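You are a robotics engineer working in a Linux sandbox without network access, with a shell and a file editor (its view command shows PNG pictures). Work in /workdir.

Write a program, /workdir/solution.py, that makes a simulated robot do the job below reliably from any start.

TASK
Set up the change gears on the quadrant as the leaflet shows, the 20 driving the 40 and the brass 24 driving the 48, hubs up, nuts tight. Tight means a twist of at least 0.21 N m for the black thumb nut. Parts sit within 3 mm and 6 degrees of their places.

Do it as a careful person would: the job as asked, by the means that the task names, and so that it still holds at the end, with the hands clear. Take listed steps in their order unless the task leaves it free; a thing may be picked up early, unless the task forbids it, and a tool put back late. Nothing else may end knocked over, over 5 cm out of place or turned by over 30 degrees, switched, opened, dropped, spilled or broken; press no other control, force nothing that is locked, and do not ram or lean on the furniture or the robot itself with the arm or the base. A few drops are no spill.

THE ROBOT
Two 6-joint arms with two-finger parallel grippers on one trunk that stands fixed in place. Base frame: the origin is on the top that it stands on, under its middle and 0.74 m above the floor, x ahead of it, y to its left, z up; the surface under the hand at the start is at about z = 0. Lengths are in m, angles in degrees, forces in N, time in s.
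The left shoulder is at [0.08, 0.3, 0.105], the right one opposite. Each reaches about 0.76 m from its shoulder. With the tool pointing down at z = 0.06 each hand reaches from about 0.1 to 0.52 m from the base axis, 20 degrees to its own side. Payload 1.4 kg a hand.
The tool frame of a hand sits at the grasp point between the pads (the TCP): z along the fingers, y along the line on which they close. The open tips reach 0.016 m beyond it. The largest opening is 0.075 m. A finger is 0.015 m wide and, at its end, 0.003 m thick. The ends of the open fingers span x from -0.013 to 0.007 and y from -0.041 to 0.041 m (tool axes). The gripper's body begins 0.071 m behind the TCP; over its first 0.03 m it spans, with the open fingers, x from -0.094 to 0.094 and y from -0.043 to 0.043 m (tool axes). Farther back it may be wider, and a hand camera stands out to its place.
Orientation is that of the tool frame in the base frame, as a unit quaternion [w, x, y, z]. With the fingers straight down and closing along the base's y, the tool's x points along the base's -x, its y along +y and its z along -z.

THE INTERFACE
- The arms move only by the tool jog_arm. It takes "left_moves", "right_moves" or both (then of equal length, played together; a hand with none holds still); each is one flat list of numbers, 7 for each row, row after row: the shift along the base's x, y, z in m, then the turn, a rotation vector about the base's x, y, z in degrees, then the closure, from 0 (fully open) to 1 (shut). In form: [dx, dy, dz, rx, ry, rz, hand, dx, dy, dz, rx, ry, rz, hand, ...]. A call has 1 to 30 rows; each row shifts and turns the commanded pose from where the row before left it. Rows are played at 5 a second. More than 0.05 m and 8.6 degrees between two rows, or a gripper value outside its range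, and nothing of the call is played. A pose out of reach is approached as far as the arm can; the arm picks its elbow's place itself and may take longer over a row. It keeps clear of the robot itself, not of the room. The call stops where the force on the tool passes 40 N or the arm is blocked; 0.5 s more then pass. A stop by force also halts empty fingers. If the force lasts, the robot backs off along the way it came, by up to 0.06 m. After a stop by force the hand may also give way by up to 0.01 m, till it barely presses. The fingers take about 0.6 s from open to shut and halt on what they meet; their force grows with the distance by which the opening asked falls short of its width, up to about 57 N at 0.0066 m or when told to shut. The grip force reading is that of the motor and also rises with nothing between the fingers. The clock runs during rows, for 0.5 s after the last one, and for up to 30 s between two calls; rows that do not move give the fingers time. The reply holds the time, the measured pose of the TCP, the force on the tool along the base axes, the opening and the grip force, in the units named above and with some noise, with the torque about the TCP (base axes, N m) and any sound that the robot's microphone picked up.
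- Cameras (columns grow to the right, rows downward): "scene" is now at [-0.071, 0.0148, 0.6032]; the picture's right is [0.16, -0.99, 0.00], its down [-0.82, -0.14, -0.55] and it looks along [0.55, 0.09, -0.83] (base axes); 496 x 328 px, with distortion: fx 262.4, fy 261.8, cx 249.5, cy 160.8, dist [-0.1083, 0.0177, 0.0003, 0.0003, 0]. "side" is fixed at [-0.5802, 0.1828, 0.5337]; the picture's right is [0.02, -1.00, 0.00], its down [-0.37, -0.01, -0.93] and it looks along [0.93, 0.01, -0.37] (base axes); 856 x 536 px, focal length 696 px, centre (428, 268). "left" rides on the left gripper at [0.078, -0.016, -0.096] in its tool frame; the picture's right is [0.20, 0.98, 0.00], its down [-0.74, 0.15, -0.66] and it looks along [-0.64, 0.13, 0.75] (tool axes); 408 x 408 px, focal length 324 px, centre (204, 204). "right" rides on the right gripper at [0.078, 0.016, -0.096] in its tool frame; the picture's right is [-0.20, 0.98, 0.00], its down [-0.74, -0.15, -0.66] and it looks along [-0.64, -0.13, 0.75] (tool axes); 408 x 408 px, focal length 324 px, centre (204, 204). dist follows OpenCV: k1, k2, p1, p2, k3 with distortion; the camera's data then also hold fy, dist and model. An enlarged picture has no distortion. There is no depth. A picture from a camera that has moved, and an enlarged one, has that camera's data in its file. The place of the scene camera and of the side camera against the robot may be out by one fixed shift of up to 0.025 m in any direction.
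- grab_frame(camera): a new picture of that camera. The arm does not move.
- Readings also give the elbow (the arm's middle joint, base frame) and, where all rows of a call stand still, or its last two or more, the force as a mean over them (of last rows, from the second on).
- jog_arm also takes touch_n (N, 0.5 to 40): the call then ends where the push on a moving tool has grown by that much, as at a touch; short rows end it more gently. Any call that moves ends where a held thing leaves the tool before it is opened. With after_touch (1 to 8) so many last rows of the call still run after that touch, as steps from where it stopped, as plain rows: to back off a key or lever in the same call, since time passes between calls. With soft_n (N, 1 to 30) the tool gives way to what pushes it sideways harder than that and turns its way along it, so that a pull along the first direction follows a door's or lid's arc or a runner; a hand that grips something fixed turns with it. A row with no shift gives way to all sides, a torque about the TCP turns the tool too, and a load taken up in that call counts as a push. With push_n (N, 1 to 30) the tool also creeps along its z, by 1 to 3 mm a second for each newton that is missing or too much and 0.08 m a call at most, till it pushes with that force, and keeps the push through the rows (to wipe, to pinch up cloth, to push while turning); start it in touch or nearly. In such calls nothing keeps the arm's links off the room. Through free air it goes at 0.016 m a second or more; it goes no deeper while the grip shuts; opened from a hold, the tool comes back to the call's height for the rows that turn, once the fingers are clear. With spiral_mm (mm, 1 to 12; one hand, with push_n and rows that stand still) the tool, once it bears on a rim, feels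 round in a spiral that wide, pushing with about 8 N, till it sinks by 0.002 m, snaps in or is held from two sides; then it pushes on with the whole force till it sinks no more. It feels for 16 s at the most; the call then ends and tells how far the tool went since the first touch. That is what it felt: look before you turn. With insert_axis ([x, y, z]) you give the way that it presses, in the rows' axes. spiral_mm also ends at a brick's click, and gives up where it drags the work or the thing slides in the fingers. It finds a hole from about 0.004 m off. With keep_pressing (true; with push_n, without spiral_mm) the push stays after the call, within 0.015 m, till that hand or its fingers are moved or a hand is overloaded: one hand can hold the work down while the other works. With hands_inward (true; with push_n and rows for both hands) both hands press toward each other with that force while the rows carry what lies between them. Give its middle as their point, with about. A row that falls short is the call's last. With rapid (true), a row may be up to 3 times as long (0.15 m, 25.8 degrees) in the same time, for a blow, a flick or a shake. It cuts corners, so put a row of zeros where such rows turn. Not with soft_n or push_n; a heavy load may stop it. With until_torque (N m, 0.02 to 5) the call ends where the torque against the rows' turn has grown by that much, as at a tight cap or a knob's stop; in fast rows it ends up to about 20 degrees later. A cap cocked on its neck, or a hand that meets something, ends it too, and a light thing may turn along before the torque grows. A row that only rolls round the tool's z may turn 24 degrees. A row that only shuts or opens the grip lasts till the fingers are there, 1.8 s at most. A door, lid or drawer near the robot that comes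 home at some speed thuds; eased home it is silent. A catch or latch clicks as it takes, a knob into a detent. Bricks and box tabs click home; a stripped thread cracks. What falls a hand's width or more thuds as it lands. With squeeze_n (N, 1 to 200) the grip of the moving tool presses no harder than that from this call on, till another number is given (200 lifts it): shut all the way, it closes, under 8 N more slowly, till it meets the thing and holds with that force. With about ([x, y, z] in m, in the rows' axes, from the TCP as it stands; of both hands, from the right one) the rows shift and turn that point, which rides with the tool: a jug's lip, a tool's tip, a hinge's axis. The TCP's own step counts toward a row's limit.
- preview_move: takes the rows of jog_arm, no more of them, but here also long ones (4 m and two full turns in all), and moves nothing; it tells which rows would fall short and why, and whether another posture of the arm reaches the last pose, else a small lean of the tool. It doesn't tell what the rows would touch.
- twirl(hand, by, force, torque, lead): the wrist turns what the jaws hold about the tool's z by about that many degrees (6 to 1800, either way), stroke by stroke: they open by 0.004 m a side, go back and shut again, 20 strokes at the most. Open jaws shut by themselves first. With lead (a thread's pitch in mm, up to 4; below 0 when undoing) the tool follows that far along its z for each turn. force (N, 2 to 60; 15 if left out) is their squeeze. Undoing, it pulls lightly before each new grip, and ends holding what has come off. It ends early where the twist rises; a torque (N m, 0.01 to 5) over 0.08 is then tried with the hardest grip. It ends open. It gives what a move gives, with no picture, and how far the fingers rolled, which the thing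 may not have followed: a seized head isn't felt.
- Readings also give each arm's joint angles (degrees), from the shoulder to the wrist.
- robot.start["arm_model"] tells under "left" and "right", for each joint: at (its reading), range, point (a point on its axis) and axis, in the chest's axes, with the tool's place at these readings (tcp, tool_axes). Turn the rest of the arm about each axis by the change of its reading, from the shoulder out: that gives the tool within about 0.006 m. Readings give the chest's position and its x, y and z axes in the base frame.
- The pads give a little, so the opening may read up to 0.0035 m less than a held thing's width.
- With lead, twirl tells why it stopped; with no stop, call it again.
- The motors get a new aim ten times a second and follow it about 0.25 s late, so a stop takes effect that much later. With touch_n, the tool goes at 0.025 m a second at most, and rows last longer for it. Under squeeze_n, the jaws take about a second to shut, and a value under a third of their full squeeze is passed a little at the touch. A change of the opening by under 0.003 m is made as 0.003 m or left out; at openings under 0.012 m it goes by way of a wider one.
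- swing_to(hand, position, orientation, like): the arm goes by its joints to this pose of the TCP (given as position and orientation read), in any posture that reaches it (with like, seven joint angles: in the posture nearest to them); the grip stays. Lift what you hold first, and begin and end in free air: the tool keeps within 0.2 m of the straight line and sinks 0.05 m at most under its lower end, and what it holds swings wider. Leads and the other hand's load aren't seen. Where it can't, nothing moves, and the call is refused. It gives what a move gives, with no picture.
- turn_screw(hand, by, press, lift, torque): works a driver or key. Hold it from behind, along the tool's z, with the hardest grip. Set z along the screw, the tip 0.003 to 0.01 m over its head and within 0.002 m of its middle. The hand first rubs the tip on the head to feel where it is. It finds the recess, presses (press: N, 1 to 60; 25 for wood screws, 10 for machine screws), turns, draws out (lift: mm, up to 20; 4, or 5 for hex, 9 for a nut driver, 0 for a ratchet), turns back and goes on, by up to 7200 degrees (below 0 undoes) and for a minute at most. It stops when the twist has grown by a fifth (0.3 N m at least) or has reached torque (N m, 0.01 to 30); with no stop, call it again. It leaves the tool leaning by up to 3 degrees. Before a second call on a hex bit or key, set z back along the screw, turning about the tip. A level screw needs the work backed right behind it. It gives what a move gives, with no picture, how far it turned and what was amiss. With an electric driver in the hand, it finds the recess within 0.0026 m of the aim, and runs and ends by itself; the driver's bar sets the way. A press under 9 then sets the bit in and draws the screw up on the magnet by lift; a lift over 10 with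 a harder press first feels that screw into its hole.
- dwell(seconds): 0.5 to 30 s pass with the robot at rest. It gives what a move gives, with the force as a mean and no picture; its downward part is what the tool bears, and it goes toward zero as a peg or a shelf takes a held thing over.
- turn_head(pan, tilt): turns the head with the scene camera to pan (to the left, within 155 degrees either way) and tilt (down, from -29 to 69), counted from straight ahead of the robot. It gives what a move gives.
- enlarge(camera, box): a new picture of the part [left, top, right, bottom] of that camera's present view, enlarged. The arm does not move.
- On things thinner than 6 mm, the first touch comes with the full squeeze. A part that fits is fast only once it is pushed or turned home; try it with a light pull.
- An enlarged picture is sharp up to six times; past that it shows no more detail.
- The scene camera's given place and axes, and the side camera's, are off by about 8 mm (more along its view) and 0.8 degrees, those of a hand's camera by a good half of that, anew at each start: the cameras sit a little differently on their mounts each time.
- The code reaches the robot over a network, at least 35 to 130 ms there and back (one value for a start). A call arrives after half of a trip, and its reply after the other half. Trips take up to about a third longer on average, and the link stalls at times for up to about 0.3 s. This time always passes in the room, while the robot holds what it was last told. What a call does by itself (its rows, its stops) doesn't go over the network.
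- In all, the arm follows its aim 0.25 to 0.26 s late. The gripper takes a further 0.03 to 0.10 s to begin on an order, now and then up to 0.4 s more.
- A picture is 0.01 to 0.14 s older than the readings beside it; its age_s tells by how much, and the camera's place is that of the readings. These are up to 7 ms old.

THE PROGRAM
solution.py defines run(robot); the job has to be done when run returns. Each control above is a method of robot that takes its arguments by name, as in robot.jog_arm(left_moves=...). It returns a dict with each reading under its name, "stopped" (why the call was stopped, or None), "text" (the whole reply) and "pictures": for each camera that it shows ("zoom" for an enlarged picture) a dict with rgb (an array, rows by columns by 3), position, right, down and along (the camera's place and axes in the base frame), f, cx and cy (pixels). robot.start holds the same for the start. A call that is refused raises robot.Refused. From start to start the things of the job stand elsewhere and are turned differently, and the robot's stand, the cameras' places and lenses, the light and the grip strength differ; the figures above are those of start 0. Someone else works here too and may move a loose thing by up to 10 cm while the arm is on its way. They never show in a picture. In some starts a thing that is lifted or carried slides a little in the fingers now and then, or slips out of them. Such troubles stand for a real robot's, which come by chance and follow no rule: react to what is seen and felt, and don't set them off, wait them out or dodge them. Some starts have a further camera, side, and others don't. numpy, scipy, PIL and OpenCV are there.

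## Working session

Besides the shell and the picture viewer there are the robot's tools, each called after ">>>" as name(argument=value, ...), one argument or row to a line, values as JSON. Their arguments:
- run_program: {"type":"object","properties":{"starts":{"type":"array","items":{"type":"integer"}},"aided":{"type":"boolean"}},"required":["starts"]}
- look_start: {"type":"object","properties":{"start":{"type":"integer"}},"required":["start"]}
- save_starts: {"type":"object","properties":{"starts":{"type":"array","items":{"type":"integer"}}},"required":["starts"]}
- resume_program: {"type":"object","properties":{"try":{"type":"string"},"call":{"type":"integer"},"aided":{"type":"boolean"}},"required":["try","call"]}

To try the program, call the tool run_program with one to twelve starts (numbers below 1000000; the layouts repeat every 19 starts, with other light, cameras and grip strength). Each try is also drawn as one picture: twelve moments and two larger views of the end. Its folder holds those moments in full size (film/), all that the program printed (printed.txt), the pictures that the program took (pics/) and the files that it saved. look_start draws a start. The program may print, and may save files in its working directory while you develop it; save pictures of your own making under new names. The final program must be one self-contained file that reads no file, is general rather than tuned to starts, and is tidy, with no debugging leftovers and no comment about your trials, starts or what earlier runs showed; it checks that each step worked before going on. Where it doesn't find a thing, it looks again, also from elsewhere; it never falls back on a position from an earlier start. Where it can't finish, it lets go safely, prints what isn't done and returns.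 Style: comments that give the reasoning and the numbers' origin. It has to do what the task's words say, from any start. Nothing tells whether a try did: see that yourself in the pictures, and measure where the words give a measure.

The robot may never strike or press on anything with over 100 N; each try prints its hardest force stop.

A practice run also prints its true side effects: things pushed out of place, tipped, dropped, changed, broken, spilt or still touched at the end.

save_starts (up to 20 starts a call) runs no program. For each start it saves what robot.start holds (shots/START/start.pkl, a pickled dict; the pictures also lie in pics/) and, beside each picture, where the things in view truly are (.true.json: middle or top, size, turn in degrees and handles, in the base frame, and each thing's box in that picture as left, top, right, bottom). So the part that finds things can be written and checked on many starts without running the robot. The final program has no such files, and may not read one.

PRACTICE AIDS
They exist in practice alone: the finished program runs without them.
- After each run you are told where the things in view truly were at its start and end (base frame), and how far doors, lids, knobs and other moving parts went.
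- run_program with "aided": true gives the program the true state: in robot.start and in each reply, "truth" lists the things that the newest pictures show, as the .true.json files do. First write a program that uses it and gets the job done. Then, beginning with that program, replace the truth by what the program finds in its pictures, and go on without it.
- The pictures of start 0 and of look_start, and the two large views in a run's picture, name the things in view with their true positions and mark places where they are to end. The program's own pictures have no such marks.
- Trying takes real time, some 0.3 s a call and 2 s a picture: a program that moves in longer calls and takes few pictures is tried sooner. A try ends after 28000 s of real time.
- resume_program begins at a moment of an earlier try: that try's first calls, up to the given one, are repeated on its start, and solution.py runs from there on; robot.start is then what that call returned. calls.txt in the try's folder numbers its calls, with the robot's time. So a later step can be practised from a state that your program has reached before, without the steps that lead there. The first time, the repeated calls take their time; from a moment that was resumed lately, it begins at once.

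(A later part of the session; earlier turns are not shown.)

```bash
cd /workdir && cat src/a_geom.py src/b_shapes.py
```

```text
import itertools

import cv2
import numpy as np
from scipy import ndimage
from scipy.optimize import least_squares
from scipy.spatial import cKDTree
from scipy.spatial.transform import Rotation

DEG = np.pi / 180
UP = np.array([0.0, 0.0, 1.0])


class Trouble(Exception):
    """A step did not work and has to be tried afresh."""


# ---------------------------------------------------------------------------
# Poses: 4 x 4 matrices, lengths in mm, angles in radians
# ---------------------------------------------------------------------------

def rot(vector):
    return cv2.Rodrigues(np.array(vector, float))[0]


def rot_log(R):
    return Rotation.from_matrix(R).as_rotvec()


def pose(R=np.eye(3), p=(0, 0, 0)):
    T = np.eye(4)
    T[:3, :3], T[:3, 3] = R, p
    return T


def inv(T):
    return pose(T[:3, :3].T, -T[:3, :3].T @ T[:3, 3])


def upright(p, yaw=0.0):
    return pose(rot(yaw * UP), p)


def yaw_of(T):
    return np.arctan2(T[1, 0], T[0, 0])


def spun(T, yaw):
    """T turned about its own z to that yaw."""
    return T @ upright((0, 0, 0), yaw - yaw_of(T))


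def turn_onto(a, b):
    """The shortest turn that takes the direction a to b."""
    axis = np.cross(a, b)
    sine = np.linalg.norm(axis)
    return np.arctan2(sine, np.dot(a, b)) * (axis / sine if sine > 1e-9 else np.array([1.0, 0, 0]))


def apply(T, points):
    return np.asarray(points, float) @ T[:3, :3].T + T[:3, 3]


def moved(T, shift=(0, 0, 0), turn=(0, 0, 0)):
    """T shifted, and turned about its own origin, both along the outer axes."""
    return pose(rot(turn) @ T[:3, :3], T[:3, 3] + shift)


def offset(A, B):
    """The shift and the turn with which moved() takes A to B."""
    return np.r_[B[:3, 3] - A[:3, 3], rot_log(B[:3, :3] @ A[:3, :3].T)]


def apart(a, b):
    return np.linalg.norm((np.asarray(a) - b)[:2])


def wrap(angle, period=2 * np.pi):
    return (angle + period / 2) % period - period / 2


def hand_axes(yaw, pitch):
    """Tool axes with the fingers closing level, pointing down and by pitch towards yaw."""
    return rot(yaw * UP) @ rot([0, np.pi - pitch, 0])


# ---------------------------------------------------------------------------
# The arm's links, from robot.start["arm_model"] with all joints turned to zero
# ---------------------------------------------------------------------------

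SHOULDER, UPPER_ARM, FOREARM, WRIST = 20.0, 264.0, np.array([-60.0, 0, 245.0]), 74.0
HAND = np.array([44.0, 0, 166.3])
FOREARM_BEND = np.arctan2(FOREARM[0], FOREARM[2])
# The robot's joint ranges, but the elbow stops short of straight, where the arm cannot be steered.
JOINT_LOW = np.radians([-145, -88, 24, -88, -88, -118])
JOINT_HIGH = np.radians([145, 118, 175, 88, 88, 118])


def links(q):
    """Elbow, forearm's end, the wrist's pose and the tool's pose, from the first joint."""
    R = rot(q[0] * UP)
    shoulder = R[:, 0] * SHOULDER
    R = R @ rot([0, q[1], 0])
    elbow = shoulder + R[:, 2] * UPPER_ARM
    R = R @ rot([0, q[2], 0])
    end = elbow + R @ FOREARM
    R = R @ rot([0, q[3], 0])
    wrist = pose(R, end + R[:, 2] * WRIST)
    R = R @ rot([q[4], 0, 0]) @ rot(q[5] * UP)
    return elbow, end, wrist, pose(R, wrist[:3, 3] + R @ HAND)


def joints(T):
    """The inverse of links(). A pose out of reach gives a straight elbow."""
    wrist = T[:3, 3] - T[:3, :3] @ HAND
    heading = np.arctan2(wrist[1], wrist[0])
    M = rot(-heading * UP) @ T[:3, :3]
    pitch = np.arctan2(M[0, 2], M[2, 2]) % (2 * np.pi)
    out = np.hypot(wrist[0], wrist[1]) - SHOULDER - WRIST * np.sin(pitch)
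    up = wrist[2] - WRIST * np.cos(pitch)
    a, b = UPPER_ARM, np.linalg.norm(FOREARM)
    bend = np.arccos(np.clip((out ** 2 + up ** 2 - a * a - b * b) / (2 * a * b), -1, 1))
    shoulder = np.arctan2(out, up) - np.arctan2(b * np.sin(bend), a + b * np.cos(bend))
    elbow = bend - FOREARM_BEND
    return np.array([heading, shoulder, elbow, pitch - shoulder - elbow,
                     -np.arcsin(np.clip(M[1, 2], -1, 1)), np.arctan2(M[1, 0], M[1, 1])])


def joint_margin(q):
    return min((q - JOINT_LOW).min(), (JOINT_HIGH - q).min())


# ---------------------------------------------------------------------------
# What the things look like. All sizes were measured in enlarged pictures.
# ---------------------------------------------------------------------------

SPACING = 1.5  # between the points that stand for an edge


def circle(radius, z, x=0.0, y=0.0):
    """Edge points, one row each: the place and the edge's direction."""
    a = np.linspace(0, 2 * np.pi, max(12, round(2 * np.pi * radius / SPACING)), endpoint=False)
    c, s = np.cos(a), np.sin(a)
    return np.c_[x + radius * c, y + radius * s, z + 0 * a, -s, c, 0 * a]


def line(*corners, spacing=SPACING):
    """Edge points along straight lines from corner to corner."""
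    rows = []
    for a, b in zip(np.array(corners, float), np.array(corners[1:], float)):
        length = np.linalg.norm(b - a)
        count = max(1, round(length / spacing))
        rows += [np.r_[a + (b - a) * (k + 0.5) / count, (b - a) / length] for k in range(count)]
    return np.array(rows)


def place_edges(T, edges):
    return np.c_[apply(T, edges[:, :3]), edges[:, 3:] @ T[:3, :3].T]


class Shape:
    """A turned part, standing on z = 0.

    rings (radius, z) are its circular edges and walls (radius, from z, to z) its outlines.
    underside are the rings that only show when it has fallen over.
    tubes (inner radius, outer radius, from z, to z) fill it, and hide what is behind them.
    marks are the edges that depend on how it is turned; the key or keyway is along +x.
    slabs (pose, half length, half width, radius added all round, from z, to z) fill what is not round.
    """

    def __init__(self, name, rings=(), underside=(), walls=(), tubes=(), marks=(), slabs=(), colour="grey", teeth=0,
                 width=0.0, grip_z=0.0, waist=0.0, squeeze=25):
        self.name, self.walls, self.tubes, self.colour, self.teeth = name, walls, tubes, colour, teeth
        self.rings, self.underside = (np.vstack([np.empty((0, 6))] + [circle(*ring) for ring in group])
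                                      for group in (rings, underside))
        self.marks = np.vstack([np.empty((0, 6)), *marks])
        self.solids = [(np.eye(4), 0, 0, *tube[1:]) for tube in tubes] + list(slabs)
        self.radius = max([np.hypot(*solid[1:3]) + solid[3] for solid in self.solids], default=0)
        self.height = max([solid[5] for solid in self.solids], default=0)
        self.hulls = []  # point sets whose convex hulls fill it
        for T, x, y, radius, low, high in self.solids:
            points = np.vstack([circle(max(radius, 1), z)[:, :3] for z in (low, high)])
            self.hulls.append(apply(T, points + np.sign(points) * [x, y, 0]))
        # Where it is gripped: the width there, the height of the finger tips, the force in N.
        self.width, self.grip_z, self.squeeze = width, grip_z, squeeze
        self.waist = waist  # where along its axis it is gripped when it lies on its side


# The keyway's mouth, and the foot of its 1 mm chamfer.
KEYWAY = np.vstack([line((9.6, 4, 20), (13.1, 4, 20), (13.1, -4, 20), (9.6, -4, 20), spacing=0.8),
                    line((9, 3, 19), (12.1, 3, 19), (12.1, -3, 19), (9, -3, 19), spacing=0.8)])
KEY = np.vstack([line((11.9, y, 5), (11.9, y, 37.5), (9.1, y, 40.3)) for y in (-2.27, 2.27)]
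                + [line((x, -2.2, z), (x, 2.2, z), spacing=0.7) for x, z in ((11.9, 37.5), (9.1, 40.3))])
TEETH_TOP = 11.0


def tooth_edges(count):
    """The teeth seen on the gear's face. Module 2: the pitch radius in mm is the tooth count."""
    flank = [(count - 2.2, 1.7), (count, 1.25), (count + 1.85, 0.55)]
    corners = flank + [(x, -y) for x, y in flank[::-1]]
    tooth = line(*[(x, y, TEETH_TOP - 0.25) for x, y in corners], spacing=3)
    root = np.array([[count - 2.7, 0, TEETH_TOP - 0.25, 0, 1, 0]])
    pitch = 2 * np.pi / count
    tooth = np.vstack([tooth, place_edges(upright((0, 0, 0), pitch / 2), root)])
    return np.vstack([place_edges(upright((0, 0, 0), k * pitch), tooth) for k in range(count)])


def gear(count, colour="grey"):
    return Shape(f"{count}-tooth gear",
                 rings=[(15.4, TEETH_TOP), (15.4, 19.55), (14.95, 20), (10.25, 20), (9.25, 19)],
                 underside=[(10.25, 0), (9.25, 1)], walls=[(15.4, 12, 19)],
                 tubes=[(9.25, count + 2, 0, TEETH_TOP - 0.3), (9.25, 15.4, 0, 19), (10.25, 14.95, 19, 20)],
                 marks=[tooth_edges(count)], colour=colour, teeth=count,
                 width=31, grip_z=TEETH_TOP + 1.5, squeeze=50 if count > 30 else 35)


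GEAR_20, GEAR_24, GEAR_32, GEAR_40, GEAR_48 = gear(20), gear(24, "warm"), gear(32), gear(40), gear(48)
BUSH = Shape("bush", rings=[(13, 0.5), (13, 3.6), (9.05, 4), (9, 43.1), (8.2, 44), (7.2, 44), (6.2, 43)],
             walls=[(9, 6, 42)], tubes=[(6.2, 13, 0, 3.6), (6.2, 9, 0, 43), (7.2, 8.2, 43, 44)],
             underside=[(12.5, 0), (7.2, 0), (6.2, 1)], marks=[KEY], colour="warm", width=18, grip_z=20, waist=28)
SPACER = Shape("spacer", rings=[(16, 0.45), (16, 19.55), (15.55, 20), (10.25, 20), (9.25, 19)],
               walls=[(16, 1, 19)], tubes=[(9.25, 16, 0, 19), (10.25, 15.55, 19, 20)],
               underside=[(15.55, 0), (10.25, 0), (9.25, 1)], marks=[KEYWAY], colour="red", width=32, grip_z=6, waist=12)
WASHER = Shape("washer", rings=[(14, 0.4), (14, 4.6), (13.6, 5), (4.96, 5), (4.34, 4.4)],
               tubes=[(4.34, 14, 0, 4.4), (4.96, 13.6, 4.4, 5)], underside=[(13.6, 0), (4.96, 0), (4.34, 0.6)],
               width=28, grip_z=0.8, waist=2.5)
NUT = Shape("nut", rings=[(13.8, 6.8), (13.8, 17.3), (13.2, 18), (5.2, 18), (4.2, 17)],
            walls=[(13.9, 8, 16.5)], tubes=[(4.2, 9, 0, 6.8), (4.2, 13.8, 6.8, 17), (5.2, 13.2, 17, 18)],
            underside=[(13.2, 6.6), (9, 6.6), (9, 0.3), (5.2, 0), (4.2, 1)], width=28, grip_z=6.5, waist=12)
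PEG_SEAT = 20.0  # a washer on the peg strip lies this high

# A stud stands on its collar: a 12 mm shaft, then an M8 thread.
SHOULDER_Z, STUD_TOP = 44.0, 60.6
STUD = Shape("stud", rings=[(15, -0.55), (6.1, 0), (6.1, SHOULDER_Z), (2.9, STUD_TOP)],
             walls=[(6, 2, 42), (3.85, 47, 58)],
             tubes=[(0, 15, -4, -0.6), (0, 6, 0, SHOULDER_Z), (0, 3.85, SHOULDER_Z, 59.5), (0, 2.9, 59.5, STUD_TOP)])

# The quadrant's frame has its origin on the collar of the middle stud.
COLLAR_Z = 35.0  # above the table
STUDS = {"A": (60.4, 0.0, 0.0), "B": (0.0, 0.0, 0.0), "C": (-64.53, -32.82, 0.0)}
PLATE_Z = -4.1
PLATE_CORNERS = [(60.4, 0, 24), (0, 0, 30), (-64.53, -32.82, 30), (11.55, -42.45, 23.8)]  # x, y, radius


def plate_edges():
    """The outline of the quadrant's plate, which wraps its four round corners, and the hole in it."""
    corners = np.vstack([circle(r, PLATE_Z, x, y) for x, y, r in PLATE_CORNERS])[:, :2]
    hull = cv2.convexHull(corners.astype(np.float32))[:, 0]
    outline = line(*[(x, y, PLATE_Z) for x, y in (*hull, hull[0])])
    return np.vstack([outline[::2], circle(12.7, PLATE_Z, *PLATE_CORNERS[3][:2])])


PLATE = Shape("plate", marks=[plate_edges()],
              slabs=[(upright((x, y, 0)), 0, 0, radius, -16, PLATE_Z) for x, y, radius in PLATE_CORNERS]
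              + [(upright((-2, -16.4, 0), 14.7 * DEG), 40, 9, 26, -16, PLATE_Z),
                 (upright((-4.5, 0, 0), 14.7 * DEG), 65, 50, 0, -COLLAR_Z, -26)])  # the last is its foot
STRIP = Shape("peg strip", slabs=[(np.eye(4), 70, 22, 0, 0, PEG_SEAT)], colour="warm")
# The leaflet's frame is at the middle of its lower edge, with x pointing behind it.
LEAFLET_WIDTH = 420
LEAFLET = Shape("leaflet", slabs=[(pose(rot([0, -62 * DEG, 0])) @ upright((150, 0, 0)), 150, LEAFLET_WIDTH / 2, 0, -5, 0),
                                  (upright((96, 0, 0)), 96, LEAFLET_WIDTH / 2, 0, 0, 5)])

# The robot's own mast, which leans back by 11 degrees, and the foot of an arm.
MAST = Shape("mast", tubes=[(0, 52, 0, 55), (0, 42, 0, 110)],
             slabs=[(pose(rot([0, -11 * DEG, 0]), (0, 0, 90)), 0, 0, 24, 0, 350)])
ARM_FOOT = Shape("arm's foot", tubes=[(0, 55, 0, 150)], slabs=[(np.eye(4), 38, 102, 0, 0, 5)])
WALL = Shape("wall", slabs=[(upright((500, 0, 0)), 500, 2000, 0, 0, 2000)])
UNKNOWN = Shape("unknown thing", tubes=[(0, 50, 0, 44)])
# Hands travel above the tallest loose part, wherever someone may have put it.
LAYER = Shape("loose parts", slabs=[(np.eye(4), 2000, 2000, 0, 0, 44)])

# The fingers in the tool's frame, with y counted from the gripping face.
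TIP_Z, TIP_X = 12.5, 5.8
FINGER_BACK = [(-6.2, 0, TIP_Z), (-10.1, 0, 8.5), (-20.5, 0, -4), (-35.3, 0, -25)]
FINGER_FRONT = [(TIP_X, 0, TIP_Z), (TIP_X, 2.5, TIP_Z), (TIP_X, 4.9, 0), (TIP_X, 7.5, -15)]
FINGER_ROOT = [(TIP_X, 0, -60), (TIP_X, 25, -60), (-70, 0, -55), (-70, 25, -60)]


def finger(points, side, opening):
    return [(x, side * (y + opening / 2), z) for x, y, z in points]


class Thing:
    """A shape at a pose. Its marks count only when it is known how it is turned."""

    def __init__(self, shape, T, turned=False):
        self.shape, self.T, self.turned = shape, T, turned
        self.surveyed = False  # whether the head measured its place, together with its neighbours'
        self.fallen = False  # whether it may be tilted, or lie on something
        self.relays = 0  # how often it was moved nearer

    @property
    def place(self):
        return self.T[:3, 3]

    @property
    def middle(self):
        return apply(self.T, UP * self.shape.height / 2)

    @property
    def bottom(self):
        return np.vstack(self.hulls())[:, 2].min()

    @property
    def toppled(self):
        return self.T[2, 2] < np.cos(40 * DEG)

    def edges(self, eye):
        x, y, z = apply(inv(self.T), eye)
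        rows = [self.shape.rings] + [self.shape.underside] * int(z < 0)
        if self.turned:  # teeth show on whichever face is towards the eye
            rows.append(self.shape.marks * (1, 1, z > 0 or not self.shape.teeth, 1, 1, 1))
        for radius, low, high in self.shape.walls:
            for side in (-1, 1):
                a = np.arctan2(y, x) + side * np.arccos(min(1, radius / np.hypot(x, y)))
                rows.append(line(*[(radius * np.cos(a), radius * np.sin(a), z) for z in (low, high)]))
        return place_edges(self.T, np.vstack(rows))

    def hides(self, points, eye):
        """Whether the ray from each point to the eye runs through one of the tubes."""
        start = apply(inv(self.T), points)
        ray = apply(inv(self.T), eye) - start
        ray[np.abs(ray) < 1e-9] = 1e-9
        nearest = -(start[:, :2] * ray[:, :2]).sum(1) / (ray[:, :2] ** 2).sum(1)
        hidden = np.zeros(len(points), bool)
        for inner, outer, low, high in self.shape.tubes:
            a, b = np.sort(np.clip([(z - start[:, 2]) / ray[:, 2] for z in (low + 0.05, high - 0.05)], 0, 1), 0)
            r = [np.hypot(*(start[:, :2] + t[:, None] * ray[:, :2]).T) for t in (a, b, np.clip(nearest, a, b))]
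            hidden |= (b > a) & (r[2] < outer - 0.05) & (np.maximum(r[0], r[1]) > inner + 0.05)
        return hidden

    def hulls(self):
        return [apply(self.T, points) for points in self.shape.hulls]


def resting(shape, turn):
    """The pose of a part that is turned so, with its middle over the origin and its lowest point on the table."""
    thing = Thing(shape, pose(rot(turn)))
    return moved(thing.T, -np.r_[thing.middle[:2], thing.bottom])


def visible_edges(things, eye, others=()):
    edges = np.vstack([thing.edges(eye) for thing in things])
    for thing in (*things, *others):
        edges = edges[~thing.hides(edges[:, :3], eye)]
    return edges
```

```bash
cd /workdir && cat src/c_vision.py
```

```text
# ---------------------------------------------------------------------------
# Pictures
# ---------------------------------------------------------------------------

# Materials by log(red / green) and log(blue / green), counted from the green cloth of the same
# picture, which takes out the camera's colour cast. "warm" is wood, copper and brass.
MATERIALS = [("cloth", 0.03, 0.01), ("grey", 0.19, 0.15), ("grey", 0.25, 0.25),
             ("olive", 0.2, -0.08), ("olive", 0.16, -0.25), ("red", 0.95, -0.05), ("red", 0.68, 0.12),
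             ("warm", 0.47, -0.15), ("warm", 0.62, -0.4), ("warm", 0.4, -0.6)]
DIRECTIONS = 12  # bins for the direction of an edge


class View:
    """A picture, and the pose T of its camera: x to the right, y down, z along the view."""

    def __init__(self, picture, T):
        self.rgb, self.f, self.T = picture["rgb"], picture["f"], T
        self.centre = np.array([picture["cx"], picture["cy"]]) - 0.5
        self.size = np.array(self.rgb.shape[1::-1])
        self.covered = np.zeros(self.rgb.shape[:2], np.uint8)
        # The square root gives edges in shadow as much weight as bright ones.
        self.root = np.sqrt(self.rgb.astype(np.float32) + 4)
        self.others = ()  # things that may hide what is being fitted
        self.cache = {}

    @property
    def eye(self):
        return self.T[:3, 3]

    def pixels(self, points):
        X = apply(inv(self.T), points)
        return self.centre + self.f * X[..., :2] / np.maximum(X[..., 2:], 1)

    def ground(self, pixels, z):
        """The points at height z that the pixels show."""
        rays = np.insert((np.asarray(pixels) - self.centre) / self.f, 2, 1, -1) @ self.T[:3, :3].T
        return self.eye + rays * (z - self.eye[2]) / np.minimum(rays[..., 2:], -0.01)

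    def mm_per_pixel(self, point):
        return max(apply(inv(self.T), point)[2], 30) / self.f

    def project(self, edges):
        """Pixels of edge points, and the directions across the edge there."""
        u = self.pixels(edges[:, :3])
        along = self.pixels(edges[:, :3] + 0.01 * edges[:, 3:]) - u
        return u, along[:, ::-1] * [1, -1] / (np.linalg.norm(along, axis=1, keepdims=True) + 1e-12)

    def paint(self, image, hulls, corner=(0, 0), value=1):
        for points in hulls:
            points = points[apply(inv(self.T), points)[:, 2] > 15]
            if len(points) > 2:
                hull = cv2.convexHull(np.round(8 * (self.pixels(points) - corner)).astype(np.int32))
                cv2.fillConvexPoly(image, hull, value, shift=3)
        return image

    def cover(self, hulls):
        """Marks what stands in the way, with a rim of four pixels."""
        self.covered |= cv2.dilate(self.paint(np.zeros_like(self.covered), hulls), np.ones((9, 9)))

    def shows(self, pixels):
        x, y = np.clip(np.round(pixels), 0, self.size - 1).astype(int).T
        return ((pixels > 3) & (pixels < self.size - 4)).all(1) & (self.covered[y, x] == 0)

    def slopes(self, blur, scale=1.0):
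        """Gradients of the three colours along x and y, in units of the picture's own grain."""
        if (blur, scale) not in self.cache:
            image = cv2.resize(self.root, None, fx=scale, fy=scale, interpolation=cv2.INTER_AREA)
            image = cv2.GaussianBlur(image, (0, 0), blur)
            g = np.dstack([cv2.Sobel(image, cv2.CV_32F, *order, ksize=1) / 2 for order in ((1, 0), (0, 1))])
            grain = np.percentile(np.linalg.norm(g[::3, ::3], axis=2), 35)
            self.cache[blur, scale] = g / max(grain, 0.02)
        return self.cache[blur, scale]

    def across(self, pixels, normals, steps, blur=0.8):
        """Edge strength along the normals, averaged over three pixels of the edge's length."""
        g, total = self.slopes(blur), 0
        for k in (-1.5, 0, 1.5):
            start = pixels + k * normals[:, ::-1] * [-1, 1]
            at = (start[:, None] + normals[:, None] * steps[:, None]).astype(np.float32)
            for i in (0, 1):
                part = np.ascontiguousarray(g[..., 3 * i:3 * i + 3])
                total = total + cv2.remap(part, at, None, cv2.INTER_LINEAR) * normals[:, i, None, None]
        return np.linalg.norm(total, axis=2) / 3

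    def edge_maps(self, scale):
        """For each direction, 0 to 1: how clearly an edge across it passes each pixel."""
        if scale not in self.cache:
            g = self.slopes(0.9, scale)
            G = [np.linalg.norm(g[..., :3] * np.float32(np.cos(a)) + g[..., 3:] * np.float32(np.sin(a)), axis=2)
                 for a in np.arange(DIRECTIONS) * np.pi / DIRECTIONS]
            G = [np.maximum(G[k] - G[k - DIRECTIONS // 2], 0) for k in range(DIRECTIONS)]
            self.cache[scale] = np.array([cv2.GaussianBlur(e / (e + 3), (0, 0), 0.7) for e in G])
        return self.cache[scale]

    def chroma(self):
        L = np.log(cv2.GaussianBlur(self.rgb.astype(np.float32), (0, 0), 1.2) + 3)
        return L[..., [0, 2]] - L[..., 1:2]

    def material(self, name):
        """Where the picture shows that material. An eighth of the picture has to be cloth."""
        if "material" not in self.cache:
            chroma = self.chroma()
            lit = chroma[self.rgb[..., 1] > 25]
            chroma -= np.median(lit[lit[:, 0] <= np.percentile(lit[:, 0], 20)], 0) if len(lit) else 0
            self.cache["material"] = np.argmin([((chroma - np.float32(m[1:])) ** 2).sum(2) for m in MATERIALS], 0)
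        return np.array([m[0] == name for m in MATERIALS], np.uint8)[self.cache["material"]]


def slider(view, scale, reach):
    """A function that tells how well the scaled picture bears out some edges, at each shift by up to reach."""
    maps, side = np.pad(view.edge_maps(scale), ((0, 0), (reach + 1,) * 2, (reach + 1,) * 2)), 2 * reach + 1

    def slide(edges):
        u, n = view.project(edges)
        seen = view.shows(u)
        bins = np.round(np.arctan2(n[seen, 1], n[seen, 0]) / np.pi * DIRECTIONS).astype(int) % DIRECTIONS
        corners = np.round((u[seen] + 0.5) * scale - 0.5).astype(int) + 1
        return sum(maps[k, y:y + side, x:x + side] for k, (x, y) in zip(bins, corners)) / (seen.sum() + 10)

    return slide


def search(view, guesses, pivot, spread, grain):
    """Tries each guess (a set of edges) at every shift in the picture, in steps of grain mm.

    Returns the index of the best guess and its shift in the world.
    """
    mm = view.mm_per_pixel(pivot)
    scale = min(1.0, 2 ** (round(2 * np.log2(mm / grain)) / 2))
    reach = int(2.5 * spread * scale / mm) + 2
    slide = slider(view, scale, reach)
    steps = np.arange(-reach, reach + 1) * mm / scale
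    penalty = 0.01 * (steps ** 2 + steps[:, None] ** 2) / (spread + grain) ** 2
    best = (-1.0, 0, np.zeros(3))
    for index, edges in enumerate(guesses):
        score = slide(edges) - penalty
        if score.max() > best[0]:
            y, x = np.unravel_index(score.argmax(), score.shape)
            best = (score.max(), index, view.T[:3, :2] @ steps[[x, y]])
    return best[1:]


class Fit:
    """Moves things, as one body, onto the edges in a picture.

    expected is where the body's frame T should be, and sigma its doubt (shift, then turn).
    The result is T, its covariance, and the share of the edges that the picture bears out.
    """

    def __init__(self, view, things, T, expected, sigma):
        local = [(thing, inv(T) @ thing.T) for thing in things]
        mm = view.mm_per_pixel(T[:3, 3])
        # Blur and chamfers leave the apparent size in doubt by about 0.15 mm, and with it the range.
        # A seventh unknown, a false shift along the line of sight, takes that up.
        size = np.std(visible_edges(things, view.eye)[:, :3], 0).max() * 1.4
        sight = (T[:3, 3] - view.eye) * 0.15 / size
        prior = np.diag(1 / np.r_[sigma, 1.0] ** 2)
        x = np.r_[offset(expected, T), 0.0]
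        H, self.share = prior, 0.0
        for window in (1.0, 0.8, 0.6, 0.45, 0.3, 0.3, 0.3):
            seeming = moved(expected, x[:3] + x[6] * sight, x[3:6])
            edges = visible_edges([Thing(t.shape, seeming @ L, t.turned) for t, L in local], view.eye, view.others)
            u, n = view.project(edges)
            seen = view.shows(u)
            if seen.sum() < 20:
                break
            P, u, n = edges[seen, :3], u[seen], n[seen]
            reach = max(window / mm, 1.5 + 1.5 * window)
            miss, weight = nearest_edges(view, u, n, reach)
            weight /= (1 + (miss / (0.35 * reach)) ** 2) ** 2
            normal = np.stack([((view.pixels(P + 0.01 * e) - u) * n).sum(1) / 0.01 for e in np.eye(3)], 1)
            J = np.c_[normal, np.cross(P - seeming[:3, 3], normal), normal @ sight]
            # Neighbouring points err together, so four of them count as one measurement.
            Jw = J * (weight / 4 / (0.3 ** 2 + (0.05 / mm) ** 2))[:, None]
            H = Jw.T @ J + prior
            x += np.linalg.solve(H, Jw.T @ miss - prior @ x)
            self.share = weight.mean()
        self.T, self.covariance = moved(expected, x[:3], x[3:6]), np.linalg.inv(H)[:6, :6]
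        self.seeming = moved(self.T, x[6] * sight)


def nearest_edges(view, pixels, normals, reach):
    """How far along its normal each pixel is from an edge, and how clear that edge is, 0 to 1."""
    steps = np.arange(-np.ceil(reach) - 1, np.ceil(reach) + 1.1, 0.5)
    g = view.across(pixels, normals, steps)
    peaks = g[:, 1:-1] * ((g[:, 1:-1] >= g[:, 2:]) & (g[:, 1:-1] > g[:, :-2]))
    i = (np.minimum(peaks, 10) * np.exp(-(steps[1:-1] / reach) ** 2)).argmax(1)
    k = np.arange(len(pixels))
    a, b, c = g[k, i], g[k, i + 1], g[k, i + 2]
    between = np.clip(0.25 * (a - c) / np.minimum(a - 2 * b + c, -1e-6), -0.5, 0.5)
    return steps[i + 1] + between, np.clip((peaks[k, i] - 1) / 3, 0, 1)


def locate(view, things, T, sigma, turns=(0.0,)):
    """Searches for a body whose frame is about T, at each of the turns about its axis, and fits it."""
    def body(frame):
        return [Thing(thing.shape, frame @ inv(T) @ thing.T, thing.turned) for thing in things]

    def outline(frame):
        edges = visible_edges(body(frame), view.eye, view.others)
        return place_edges(inv(frame), edges[::len(edges) // 400 + 1])

    sight = T[:3, 3] - view.eye
    points = visible_edges(things, view.eye)[:, :3]
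    size = np.linalg.norm(points - points.mean(0), axis=1).max()
    # Shifts across the view are all tried. Range and turns are tried in steps that halve each round.
    spread = max(sigma[:3])
    steps = 1.2 * np.array([np.linalg.norm(sight * sigma[:3]) / (sight @ sight), *sigma[3:]])
    frames = [T @ upright((0, 0, 0), turn) for turn in turns]
    expected = None
    while expected is None or size * steps.max() > 0.4:
        grain = max(0.3, spread / 15, size * steps.max() / 2.5)
        grid = list(itertools.product(*[(0, -step, step) if size * step > 0.8 * grain else (0,) for step in steps]))
        trials = [(moved(frame, sight * d, turn), edges) for frame, edges in zip(frames, map(outline, frames))
                  for d, *turn in grid]
        index, shift = search(view, [place_edges(*trial) for trial in trials], T[:3, 3], spread, grain)
        expected = frames[index // len(grid)] if expected is None else expected
        frames, spread, steps = [moved(trials[index][0], shift)], max(spread / 3, 1), steps * 0.6
    return Fit(view, body(frames[0]), frames[0], expected, sigma)


def locate_part(view, part, sigma, others=()):
    """Fits a part among others that stay put. A gear's teeth only tell its yaw to within a tooth."""
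    teeth = part.shape.teeth
    turns = np.arange(-3, 3) * np.pi / 3 / teeth if teeth and not part.turned else (0.0,)
    view.others = others
    return locate(view, [Thing(part.shape, part.T, bool(teeth))], part.T, np.array(sigma), turns)


def edge_strength(view, edges):
    """0 to 1 for each edge point; not a number where the picture does not show it."""
    if not len(edges):
        return np.empty(0)
    u, n = view.project(edges)
    g = view.across(u, n, np.array([-1.0, 0, 1]) * max(0.7, 0.15 / view.mm_per_pixel(edges[0, :3]))).max(1)
    return np.where(view.shows(u), g / (g + 4), np.nan)


def key_scores(view, thing, others, yaws):
    """For each yaw, 0 to 1: how well the picture shows the thing's key or keyway there."""
    mm = view.mm_per_pixel(thing.place)
    plain, across = view.project(visible_edges([Thing(thing.shape, thing.T), *others], view.eye))
    tree = cKDTree(plain)
    frames = [spun(thing.T, yaw) for yaw in yaws]
    marks = KEY if thing.shape is BUSH else KEYWAY
    edges = np.vstack([place_edges(T, marks) for T in frames])
    strength = edge_strength(view, edges)
    for other in (thing, *others):
        strength[other.hides(edges[:, :3], view.eye)] = np.nan
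    # An edge that runs along one of the round edges would be there without the key, too.
    u, n = view.project(edges)
    distance, k = tree.query(u)
    strength[(distance * mm < 1.2) & (np.abs(((u - plain[k]) * across[k]).sum(1)) * mm < 0.5)
             & (np.abs((n * across[k]).sum(1)) > 0.9)] = np.nan
    strength = strength.reshape(len(yaws), -1)
    scores = np.nansum(strength, 1) / (np.isfinite(strength).sum(1) + 0.25 * len(marks))
    if thing.shape is BUSH:
        return scores
    # The notch also differs in colour from the face round it. Closing wipes out a printed number's strokes.
    notch = [(x, y, 20) for x in (10.4, 11.1, 11.8) for y in (-2, -1, 0, 1, 2)]
    u = view.pixels(np.array([apply(T, notch) for T in frames])).astype(np.float32)
    wiped = cv2.morphologyEx(cv2.GaussianBlur(view.root, (0, 0), 0.7), cv2.MORPH_CLOSE, np.ones((int(1 / mm) + 1,) * 2))
    colours = cv2.remap(wiped, u, None, cv2.INTER_LINEAR)
    contrast = np.median(np.linalg.norm(colours - np.median(colours, (0, 1)), axis=2), 1)
    return scores * np.sqrt(ndimage.maximum_filter1d(contrast, len(yaws) // 15 | 1, mode="wrap") / contrast.max())


def key_yaw(view, thing, others=(), roughly=False):
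    """The direction of the key or keyway, if the picture leaves no doubt. A gear's lies under a tooth."""
    yaws = yaw_of(thing.T) + np.linspace(0, 2 * np.pi, thing.shape.teeth or 240, endpoint=False)
    scores = key_scores(view, thing, others, yaws)
    best = yaws[scores.argmax()]
    rival = scores[np.abs(wrap(yaws - best)) > 25 * DEG].max()
    if thing.shape is BUSH:
        # A bare wall scores up to 0.34. From the side, a key's direction only shows to about 20 degrees.
        aside = abs(wrap(best - np.arctan2(*(view.eye - thing.place)[1::-1])))
        if roughly and aside < 95 * DEG and scores.max() > 0.41:
            return best
        if aside > 75 * DEG or scores.max() < 0.35:
            return None
    return best if scores.max() > max(0.15, 1.35 * rival) else None
```

```bash
cd /workdir && cat src/d_survey.py
```

```text
# ---------------------------------------------------------------------------
# Finding things on the table by their outline against the cloth
# ---------------------------------------------------------------------------

def quadrant_things(T):
    return [Thing(PLATE, T, True)] + [Thing(STUD, T @ upright(place)) for place in STUDS.values()]


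def stitch(whole, tiles, zoom):
    """One large picture from enlarged tiles, which all share the axes of the whole one."""
    f, centre = whole["f"] * zoom, np.array([whole["cx"], whole["cy"]]) * zoom
    size = tuple(int(side * zoom) for side in whole["rgb"].shape[1::-1])
    rgb = np.zeros((size[1], size[0], 3), np.uint8)
    for tile in (whole, *tiles):
        scale = f / tile["f"]
        x, y = centre - 0.5 - scale * (np.array([tile["cx"], tile["cy"]]) - 0.5)
        cv2.warpAffine(tile["rgb"], np.array([[scale, 0, x], [0, scale, y]]), size, rgb,
                       cv2.INTER_LINEAR, cv2.BORDER_TRANSPARENT)
    return dict(whole, rgb=rgb, f=f, cx=centre[0], cy=centre[1])


def from_above(view, image, z=0.0, step=4.0):
    """The image laid onto the level z, and the points that its pixels stand for."""
    x, y = np.meshgrid(np.arange(-200, 1000, step), np.arange(-700, 900, step), indexing="ij")
    points = np.dstack([x, y, z + 0 * x])
    return cv2.remap(image, view.pixels(points).astype(np.float32), None, cv2.INTER_NEAREST), points


def largest_patch(mask):
    labels, count = ndimage.label(mask)
    return labels == 1 + np.bincount(labels.ravel(), minlength=count + 2)[1:].argmax()


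def find_quadrant(view):
    """The plate is the only large olive patch that lies within the cloth."""
    cloth, points = from_above(view, view.material("cloth"), COLLAR_Z)
    olive = from_above(view, view.material("olive"), COLLAR_Z)[0]
    olive = largest_patch(ndimage.binary_opening(olive & ndimage.binary_fill_holes(cloth), iterations=2))
    if olive.sum() < 100:
        return None
    # The plate's middle is 15 mm from the middle stud, in a direction that is not known yet.
    T = upright(points[olive].mean(0))
    T = locate(view, quadrant_things(T), T, np.array([20, 20, 3, 0.01, 0.01, 0.05]), np.arange(0, 360, 5) * DEG).T
    for _ in range(2):
        fit = locate(view, quadrant_things(T), T, np.array([12, 12, 18, 0.014, 0.014, 0.05]))
        T = fit.T
    return fit


def find_leaflet(view):
    """The leaflet's lower edge has bright paper behind it, and cloth before it and past both ends."""
    cloth, points = from_above(view, view.material("cloth").astype(np.float32))
    light = from_above(view, view.rgb[..., 1].astype(np.float32))[0]
    paper = (1 - cloth) * (light > 1.15 * np.median(light[cloth > 0]))
    x, y = np.mgrid[-240:241:4, -240:241:4]
    best = (0.0, None)
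    for yaw in np.arange(-90, 90, 1.5) * DEG:
        behind, along = x * np.cos(yaw) + y * np.sin(yaw), np.abs(y * np.cos(yaw) - x * np.sin(yaw))
        within = along < LEAFLET_WIDTH / 2
        bands = [(paper, within & (behind > 0) & (behind < 16)), (cloth, within & (behind < 0) & (behind > -12)),
                 (cloth, ~within & (along < LEAFLET_WIDTH / 2 + 24) & (behind > 0) & (behind < 12))]
        score = sum(cv2.filter2D(image, -1, np.float32(band / band.sum())) for image, band in bands) / 3
        if score.max() > best[0]:
            best = (score.max(), upright(points.reshape(-1, 3)[score.argmax()], yaw))
    return [Thing(LEAFLET, best[1])] if best[0] > 0.7 else []


def find_table(view):
    """The corners of the cloth's outline."""
    cloth, points = from_above(view, view.material("cloth"))
    cloth = points[largest_patch(ndimage.binary_opening(cloth, iterations=3))]
    return cv2.approxPolyDP(cv2.convexHull(cloth[:, :2].astype(np.float32)), 8, True)[:, 0]


def outline_scores(view, thing, reach):
    """Slides the thing's outline over the picture, by up to reach pixels either way.

    The score is 1 where its material fills the outline and a 4 mm band round it has none.
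    """
    name = thing.shape.colour
    if name not in view.cache:
        view.cache[name] = (view.material(name) - np.float32(0.5)) * (view.covered == 0)
    hulls = thing.hulls()
    u = view.pixels(np.vstack(hulls))
    band = int(np.ceil(4 / view.mm_per_pixel(thing.place)))
    corner = np.floor(u.min(0)).astype(int) - band - 1
    size = np.ceil(u.max(0)).astype(int) + band + 2 - corner
    if size.max() > view.size.max():
        return np.zeros((2 * reach + 1,) * 2)
    inside = view.paint(np.zeros(size[::-1], np.uint8), hulls, corner)
    ring = cv2.dilate(inside, cv2.getStructuringElement(cv2.MORPH_ELLIPSE, (2 * band + 1,) * 2)) - inside
    window = cv2.warpAffine(view.cache[name], np.c_[np.eye(2), reach - corner], tuple(size + 2 * reach),
                            flags=cv2.INTER_NEAREST)
    return cv2.matchTemplate(window, np.float32(inside / inside.sum() - ring / ring.sum()), cv2.TM_CCORR)


def match_outline(view, thing, reach):
    """The best places for the thing within reach pixels, with their scores."""
    score, middle = outline_scores(view, thing, reach), thing.middle
    peaks = score >= ndimage.maximum_filter(score, 3 * int(np.ceil(4 / view.mm_per_pixel(middle))))
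    found = []
    for y, x in np.argwhere(peaks & (score > 0.25)):
        shift = view.ground(view.pixels(middle) + (x - reach, y - reach), middle[2]) - middle
        found.append((float(score[y, x]), Thing(thing.shape, moved(thing.T, shift))))
    return sorted(found, key=lambda pair: -pair[0])[:4]


def sightings(view, shape, wanted, z=0.0, yaws=(0.0,), tilt=0.0):
    """Scored things of that shape at height z, best first, from wherever wanted(place, give) holds."""
    # Over a step of 7 degrees the outline changes little.
    step = int(0.12 * view.f)
    mask = view.material(shape.colour) * (view.covered == 0)
    rest = Thing(shape, resting(shape, (0, tilt, 0)))
    found = []
    for x, y in itertools.product(*[range(step // 2, side, step) for side in view.size]):
        place = view.ground((x, y), z + rest.middle[2]) * [1, 1, 0] + UP * z
        near = mask[max(y - step, 0):y + step, max(x - step, 0):x + step]
        if near.sum() < 30 or not wanted(place, 2 * step * view.mm_per_pixel(place)):
            continue
        for yaw in yaws:
            for _, thing in match_outline(view, Thing(shape, upright(place, yaw) @ rest.T), step // 2 + 2):
                found += match_outline(view, thing, step // 6)[:1]
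    return sorted([pair for pair in found if wanted(pair[1].place, 0)], key=lambda pair: -pair[0])


def fallen_sightings(view, shape, wanted, z=0.0):
    """Like sightings(). Only a bush's outline changes much when it falls over."""
    lying = sightings(view, shape, wanted, z, np.arange(0, 360, 20) * DEG, 95 * DEG) if shape is BUSH else []
    return sorted(sightings(view, shape, wanted, z) + lying, key=lambda pair: -pair[0])


def find_strip(view, wanted):
    """The washers hide part of its wood, so it scores less than other things."""
    found = sightings(view, STRIP, wanted, yaws=np.arange(0, 180, 10) * DEG)
    if not found or found[0][0] < 0.4:
        return None
    turned = [Thing(STRIP, moved(found[0][1].T, turn=UP * angle * DEG)) for angle in range(-6, 7, 2)]
    return max((pair for strip in turned for pair in match_outline(view, strip, 12)), key=lambda pair: pair[0])[1]


def shade_fits(view, thing):
    """Nuts and washers are alike in size and hue, but a washer is lighter than the cloth and a nut is not."""
    if thing.shape not in (NUT, WASHER):
        return True
    inside = view.paint(np.zeros_like(view.covered), thing.hulls())
    around = cv2.dilate(inside, np.ones((25, 25))) & view.material("cloth")
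    light = around.any() and np.median(view.rgb[inside > 0]) > 1.2 * np.median(view.rgb[around > 0])
    return light == (thing.shape is WASHER)


def distinct_edges(view, thing, others=()):
    """The thing's edge points, 1.5 mm apart as seen: rings that are seen edge on would else count many times."""
    edges = visible_edges([thing], view.eye, others)
    cells = np.round(view.pixels(edges[:, :3]) * view.mm_per_pixel(thing.place) / SPACING)
    return edges[np.unique(cells, axis=0, return_index=True)[1]]


def tumbled_guesses(wide, view, shape, middle):
    """The likeliest poses of a part that is about on the line of sight to middle, any way round.

    They are judged by the outline in the wide view, and by the edges in the enlarged view.
    """
    # Shifts are tried in ten steps of 0.9 mm either way.
    slide, reach = slider(view, view.mm_per_pixel(middle) / 0.9, 10), round(9 / wide.mm_per_pixel(middle))
    # 400 axes on a spiral lie about 10 degrees apart. Spacers and washers are the same at both ends.
    z, a = np.linspace(1, -1, 400), np.arange(400) * 137.5 * DEG
    axes = np.c_[np.sqrt(1 - z * z) * np.cos(a), np.sqrt(1 - z * z) * np.sin(a), z]
    trials = []
    for axis in axes[np.abs(z) > 0.7 if shape.teeth else z > -0.1 if shape in (SPACER, WASHER) else z > -2]:
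        rest = Thing(shape, resting(shape, turn_onto(UP, axis)))
        things = [Thing(shape, moved(rest.T, view.ground(view.pixels(middle), level + rest.middle[2]) - rest.middle))
                  for level in range(0, 71, 10)]
        edges = place_edges(inv(things[0].T), distinct_edges(view, things[0]))
        for thing in things:
            score = slide(place_edges(thing.T, edges)) + cv2.resize(outline_scores(wide, thing, reach), (21, 21)) / 2
            y, x = np.unravel_index(score.argmax(), score.shape)
            step = 0.9 * wide.mm_per_pixel(thing.middle) / wide.mm_per_pixel(middle)
            trials.append((score[y, x], moved(thing.T, view.T[:3, :2] @ (x - 10, y - 10) * step)))
    guesses = []
    for _, T in sorted(trials, key=lambda pair: -pair[0]):
        if len(guesses) < 5 and all(T[:3, 2] @ G[:3, 2] < np.cos(18 * DEG) or abs(T[2, 3] - G[2, 3]) > 16 for G in guesses):
            guesses.append(T)
    return guesses


def locate_tumbled(wide, view, rough, others):
    """The fit of a part that may lie any way round and at any height near the rough one, or None."""
    shape, options = rough.shape, []
    for T in [rough.T, *tumbled_guesses(wide, view, shape, rough.middle)]:
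        fit = locate_part(view, Thing(shape, T), (4, 4, 4, 0.08, 0.08, 0.08), others)
        part = Thing(shape, fit.seeming, bool(shape.teeth))
        strength = edge_strength(view, distinct_edges(view, part, others))
        count = np.isfinite(strength).sum()
        options.append((fit, np.nansum(strength) / (count + 10), count, outline_scores(wide, part, 3).max(), count/len(distinct_edges(view,part))))
    return options
```

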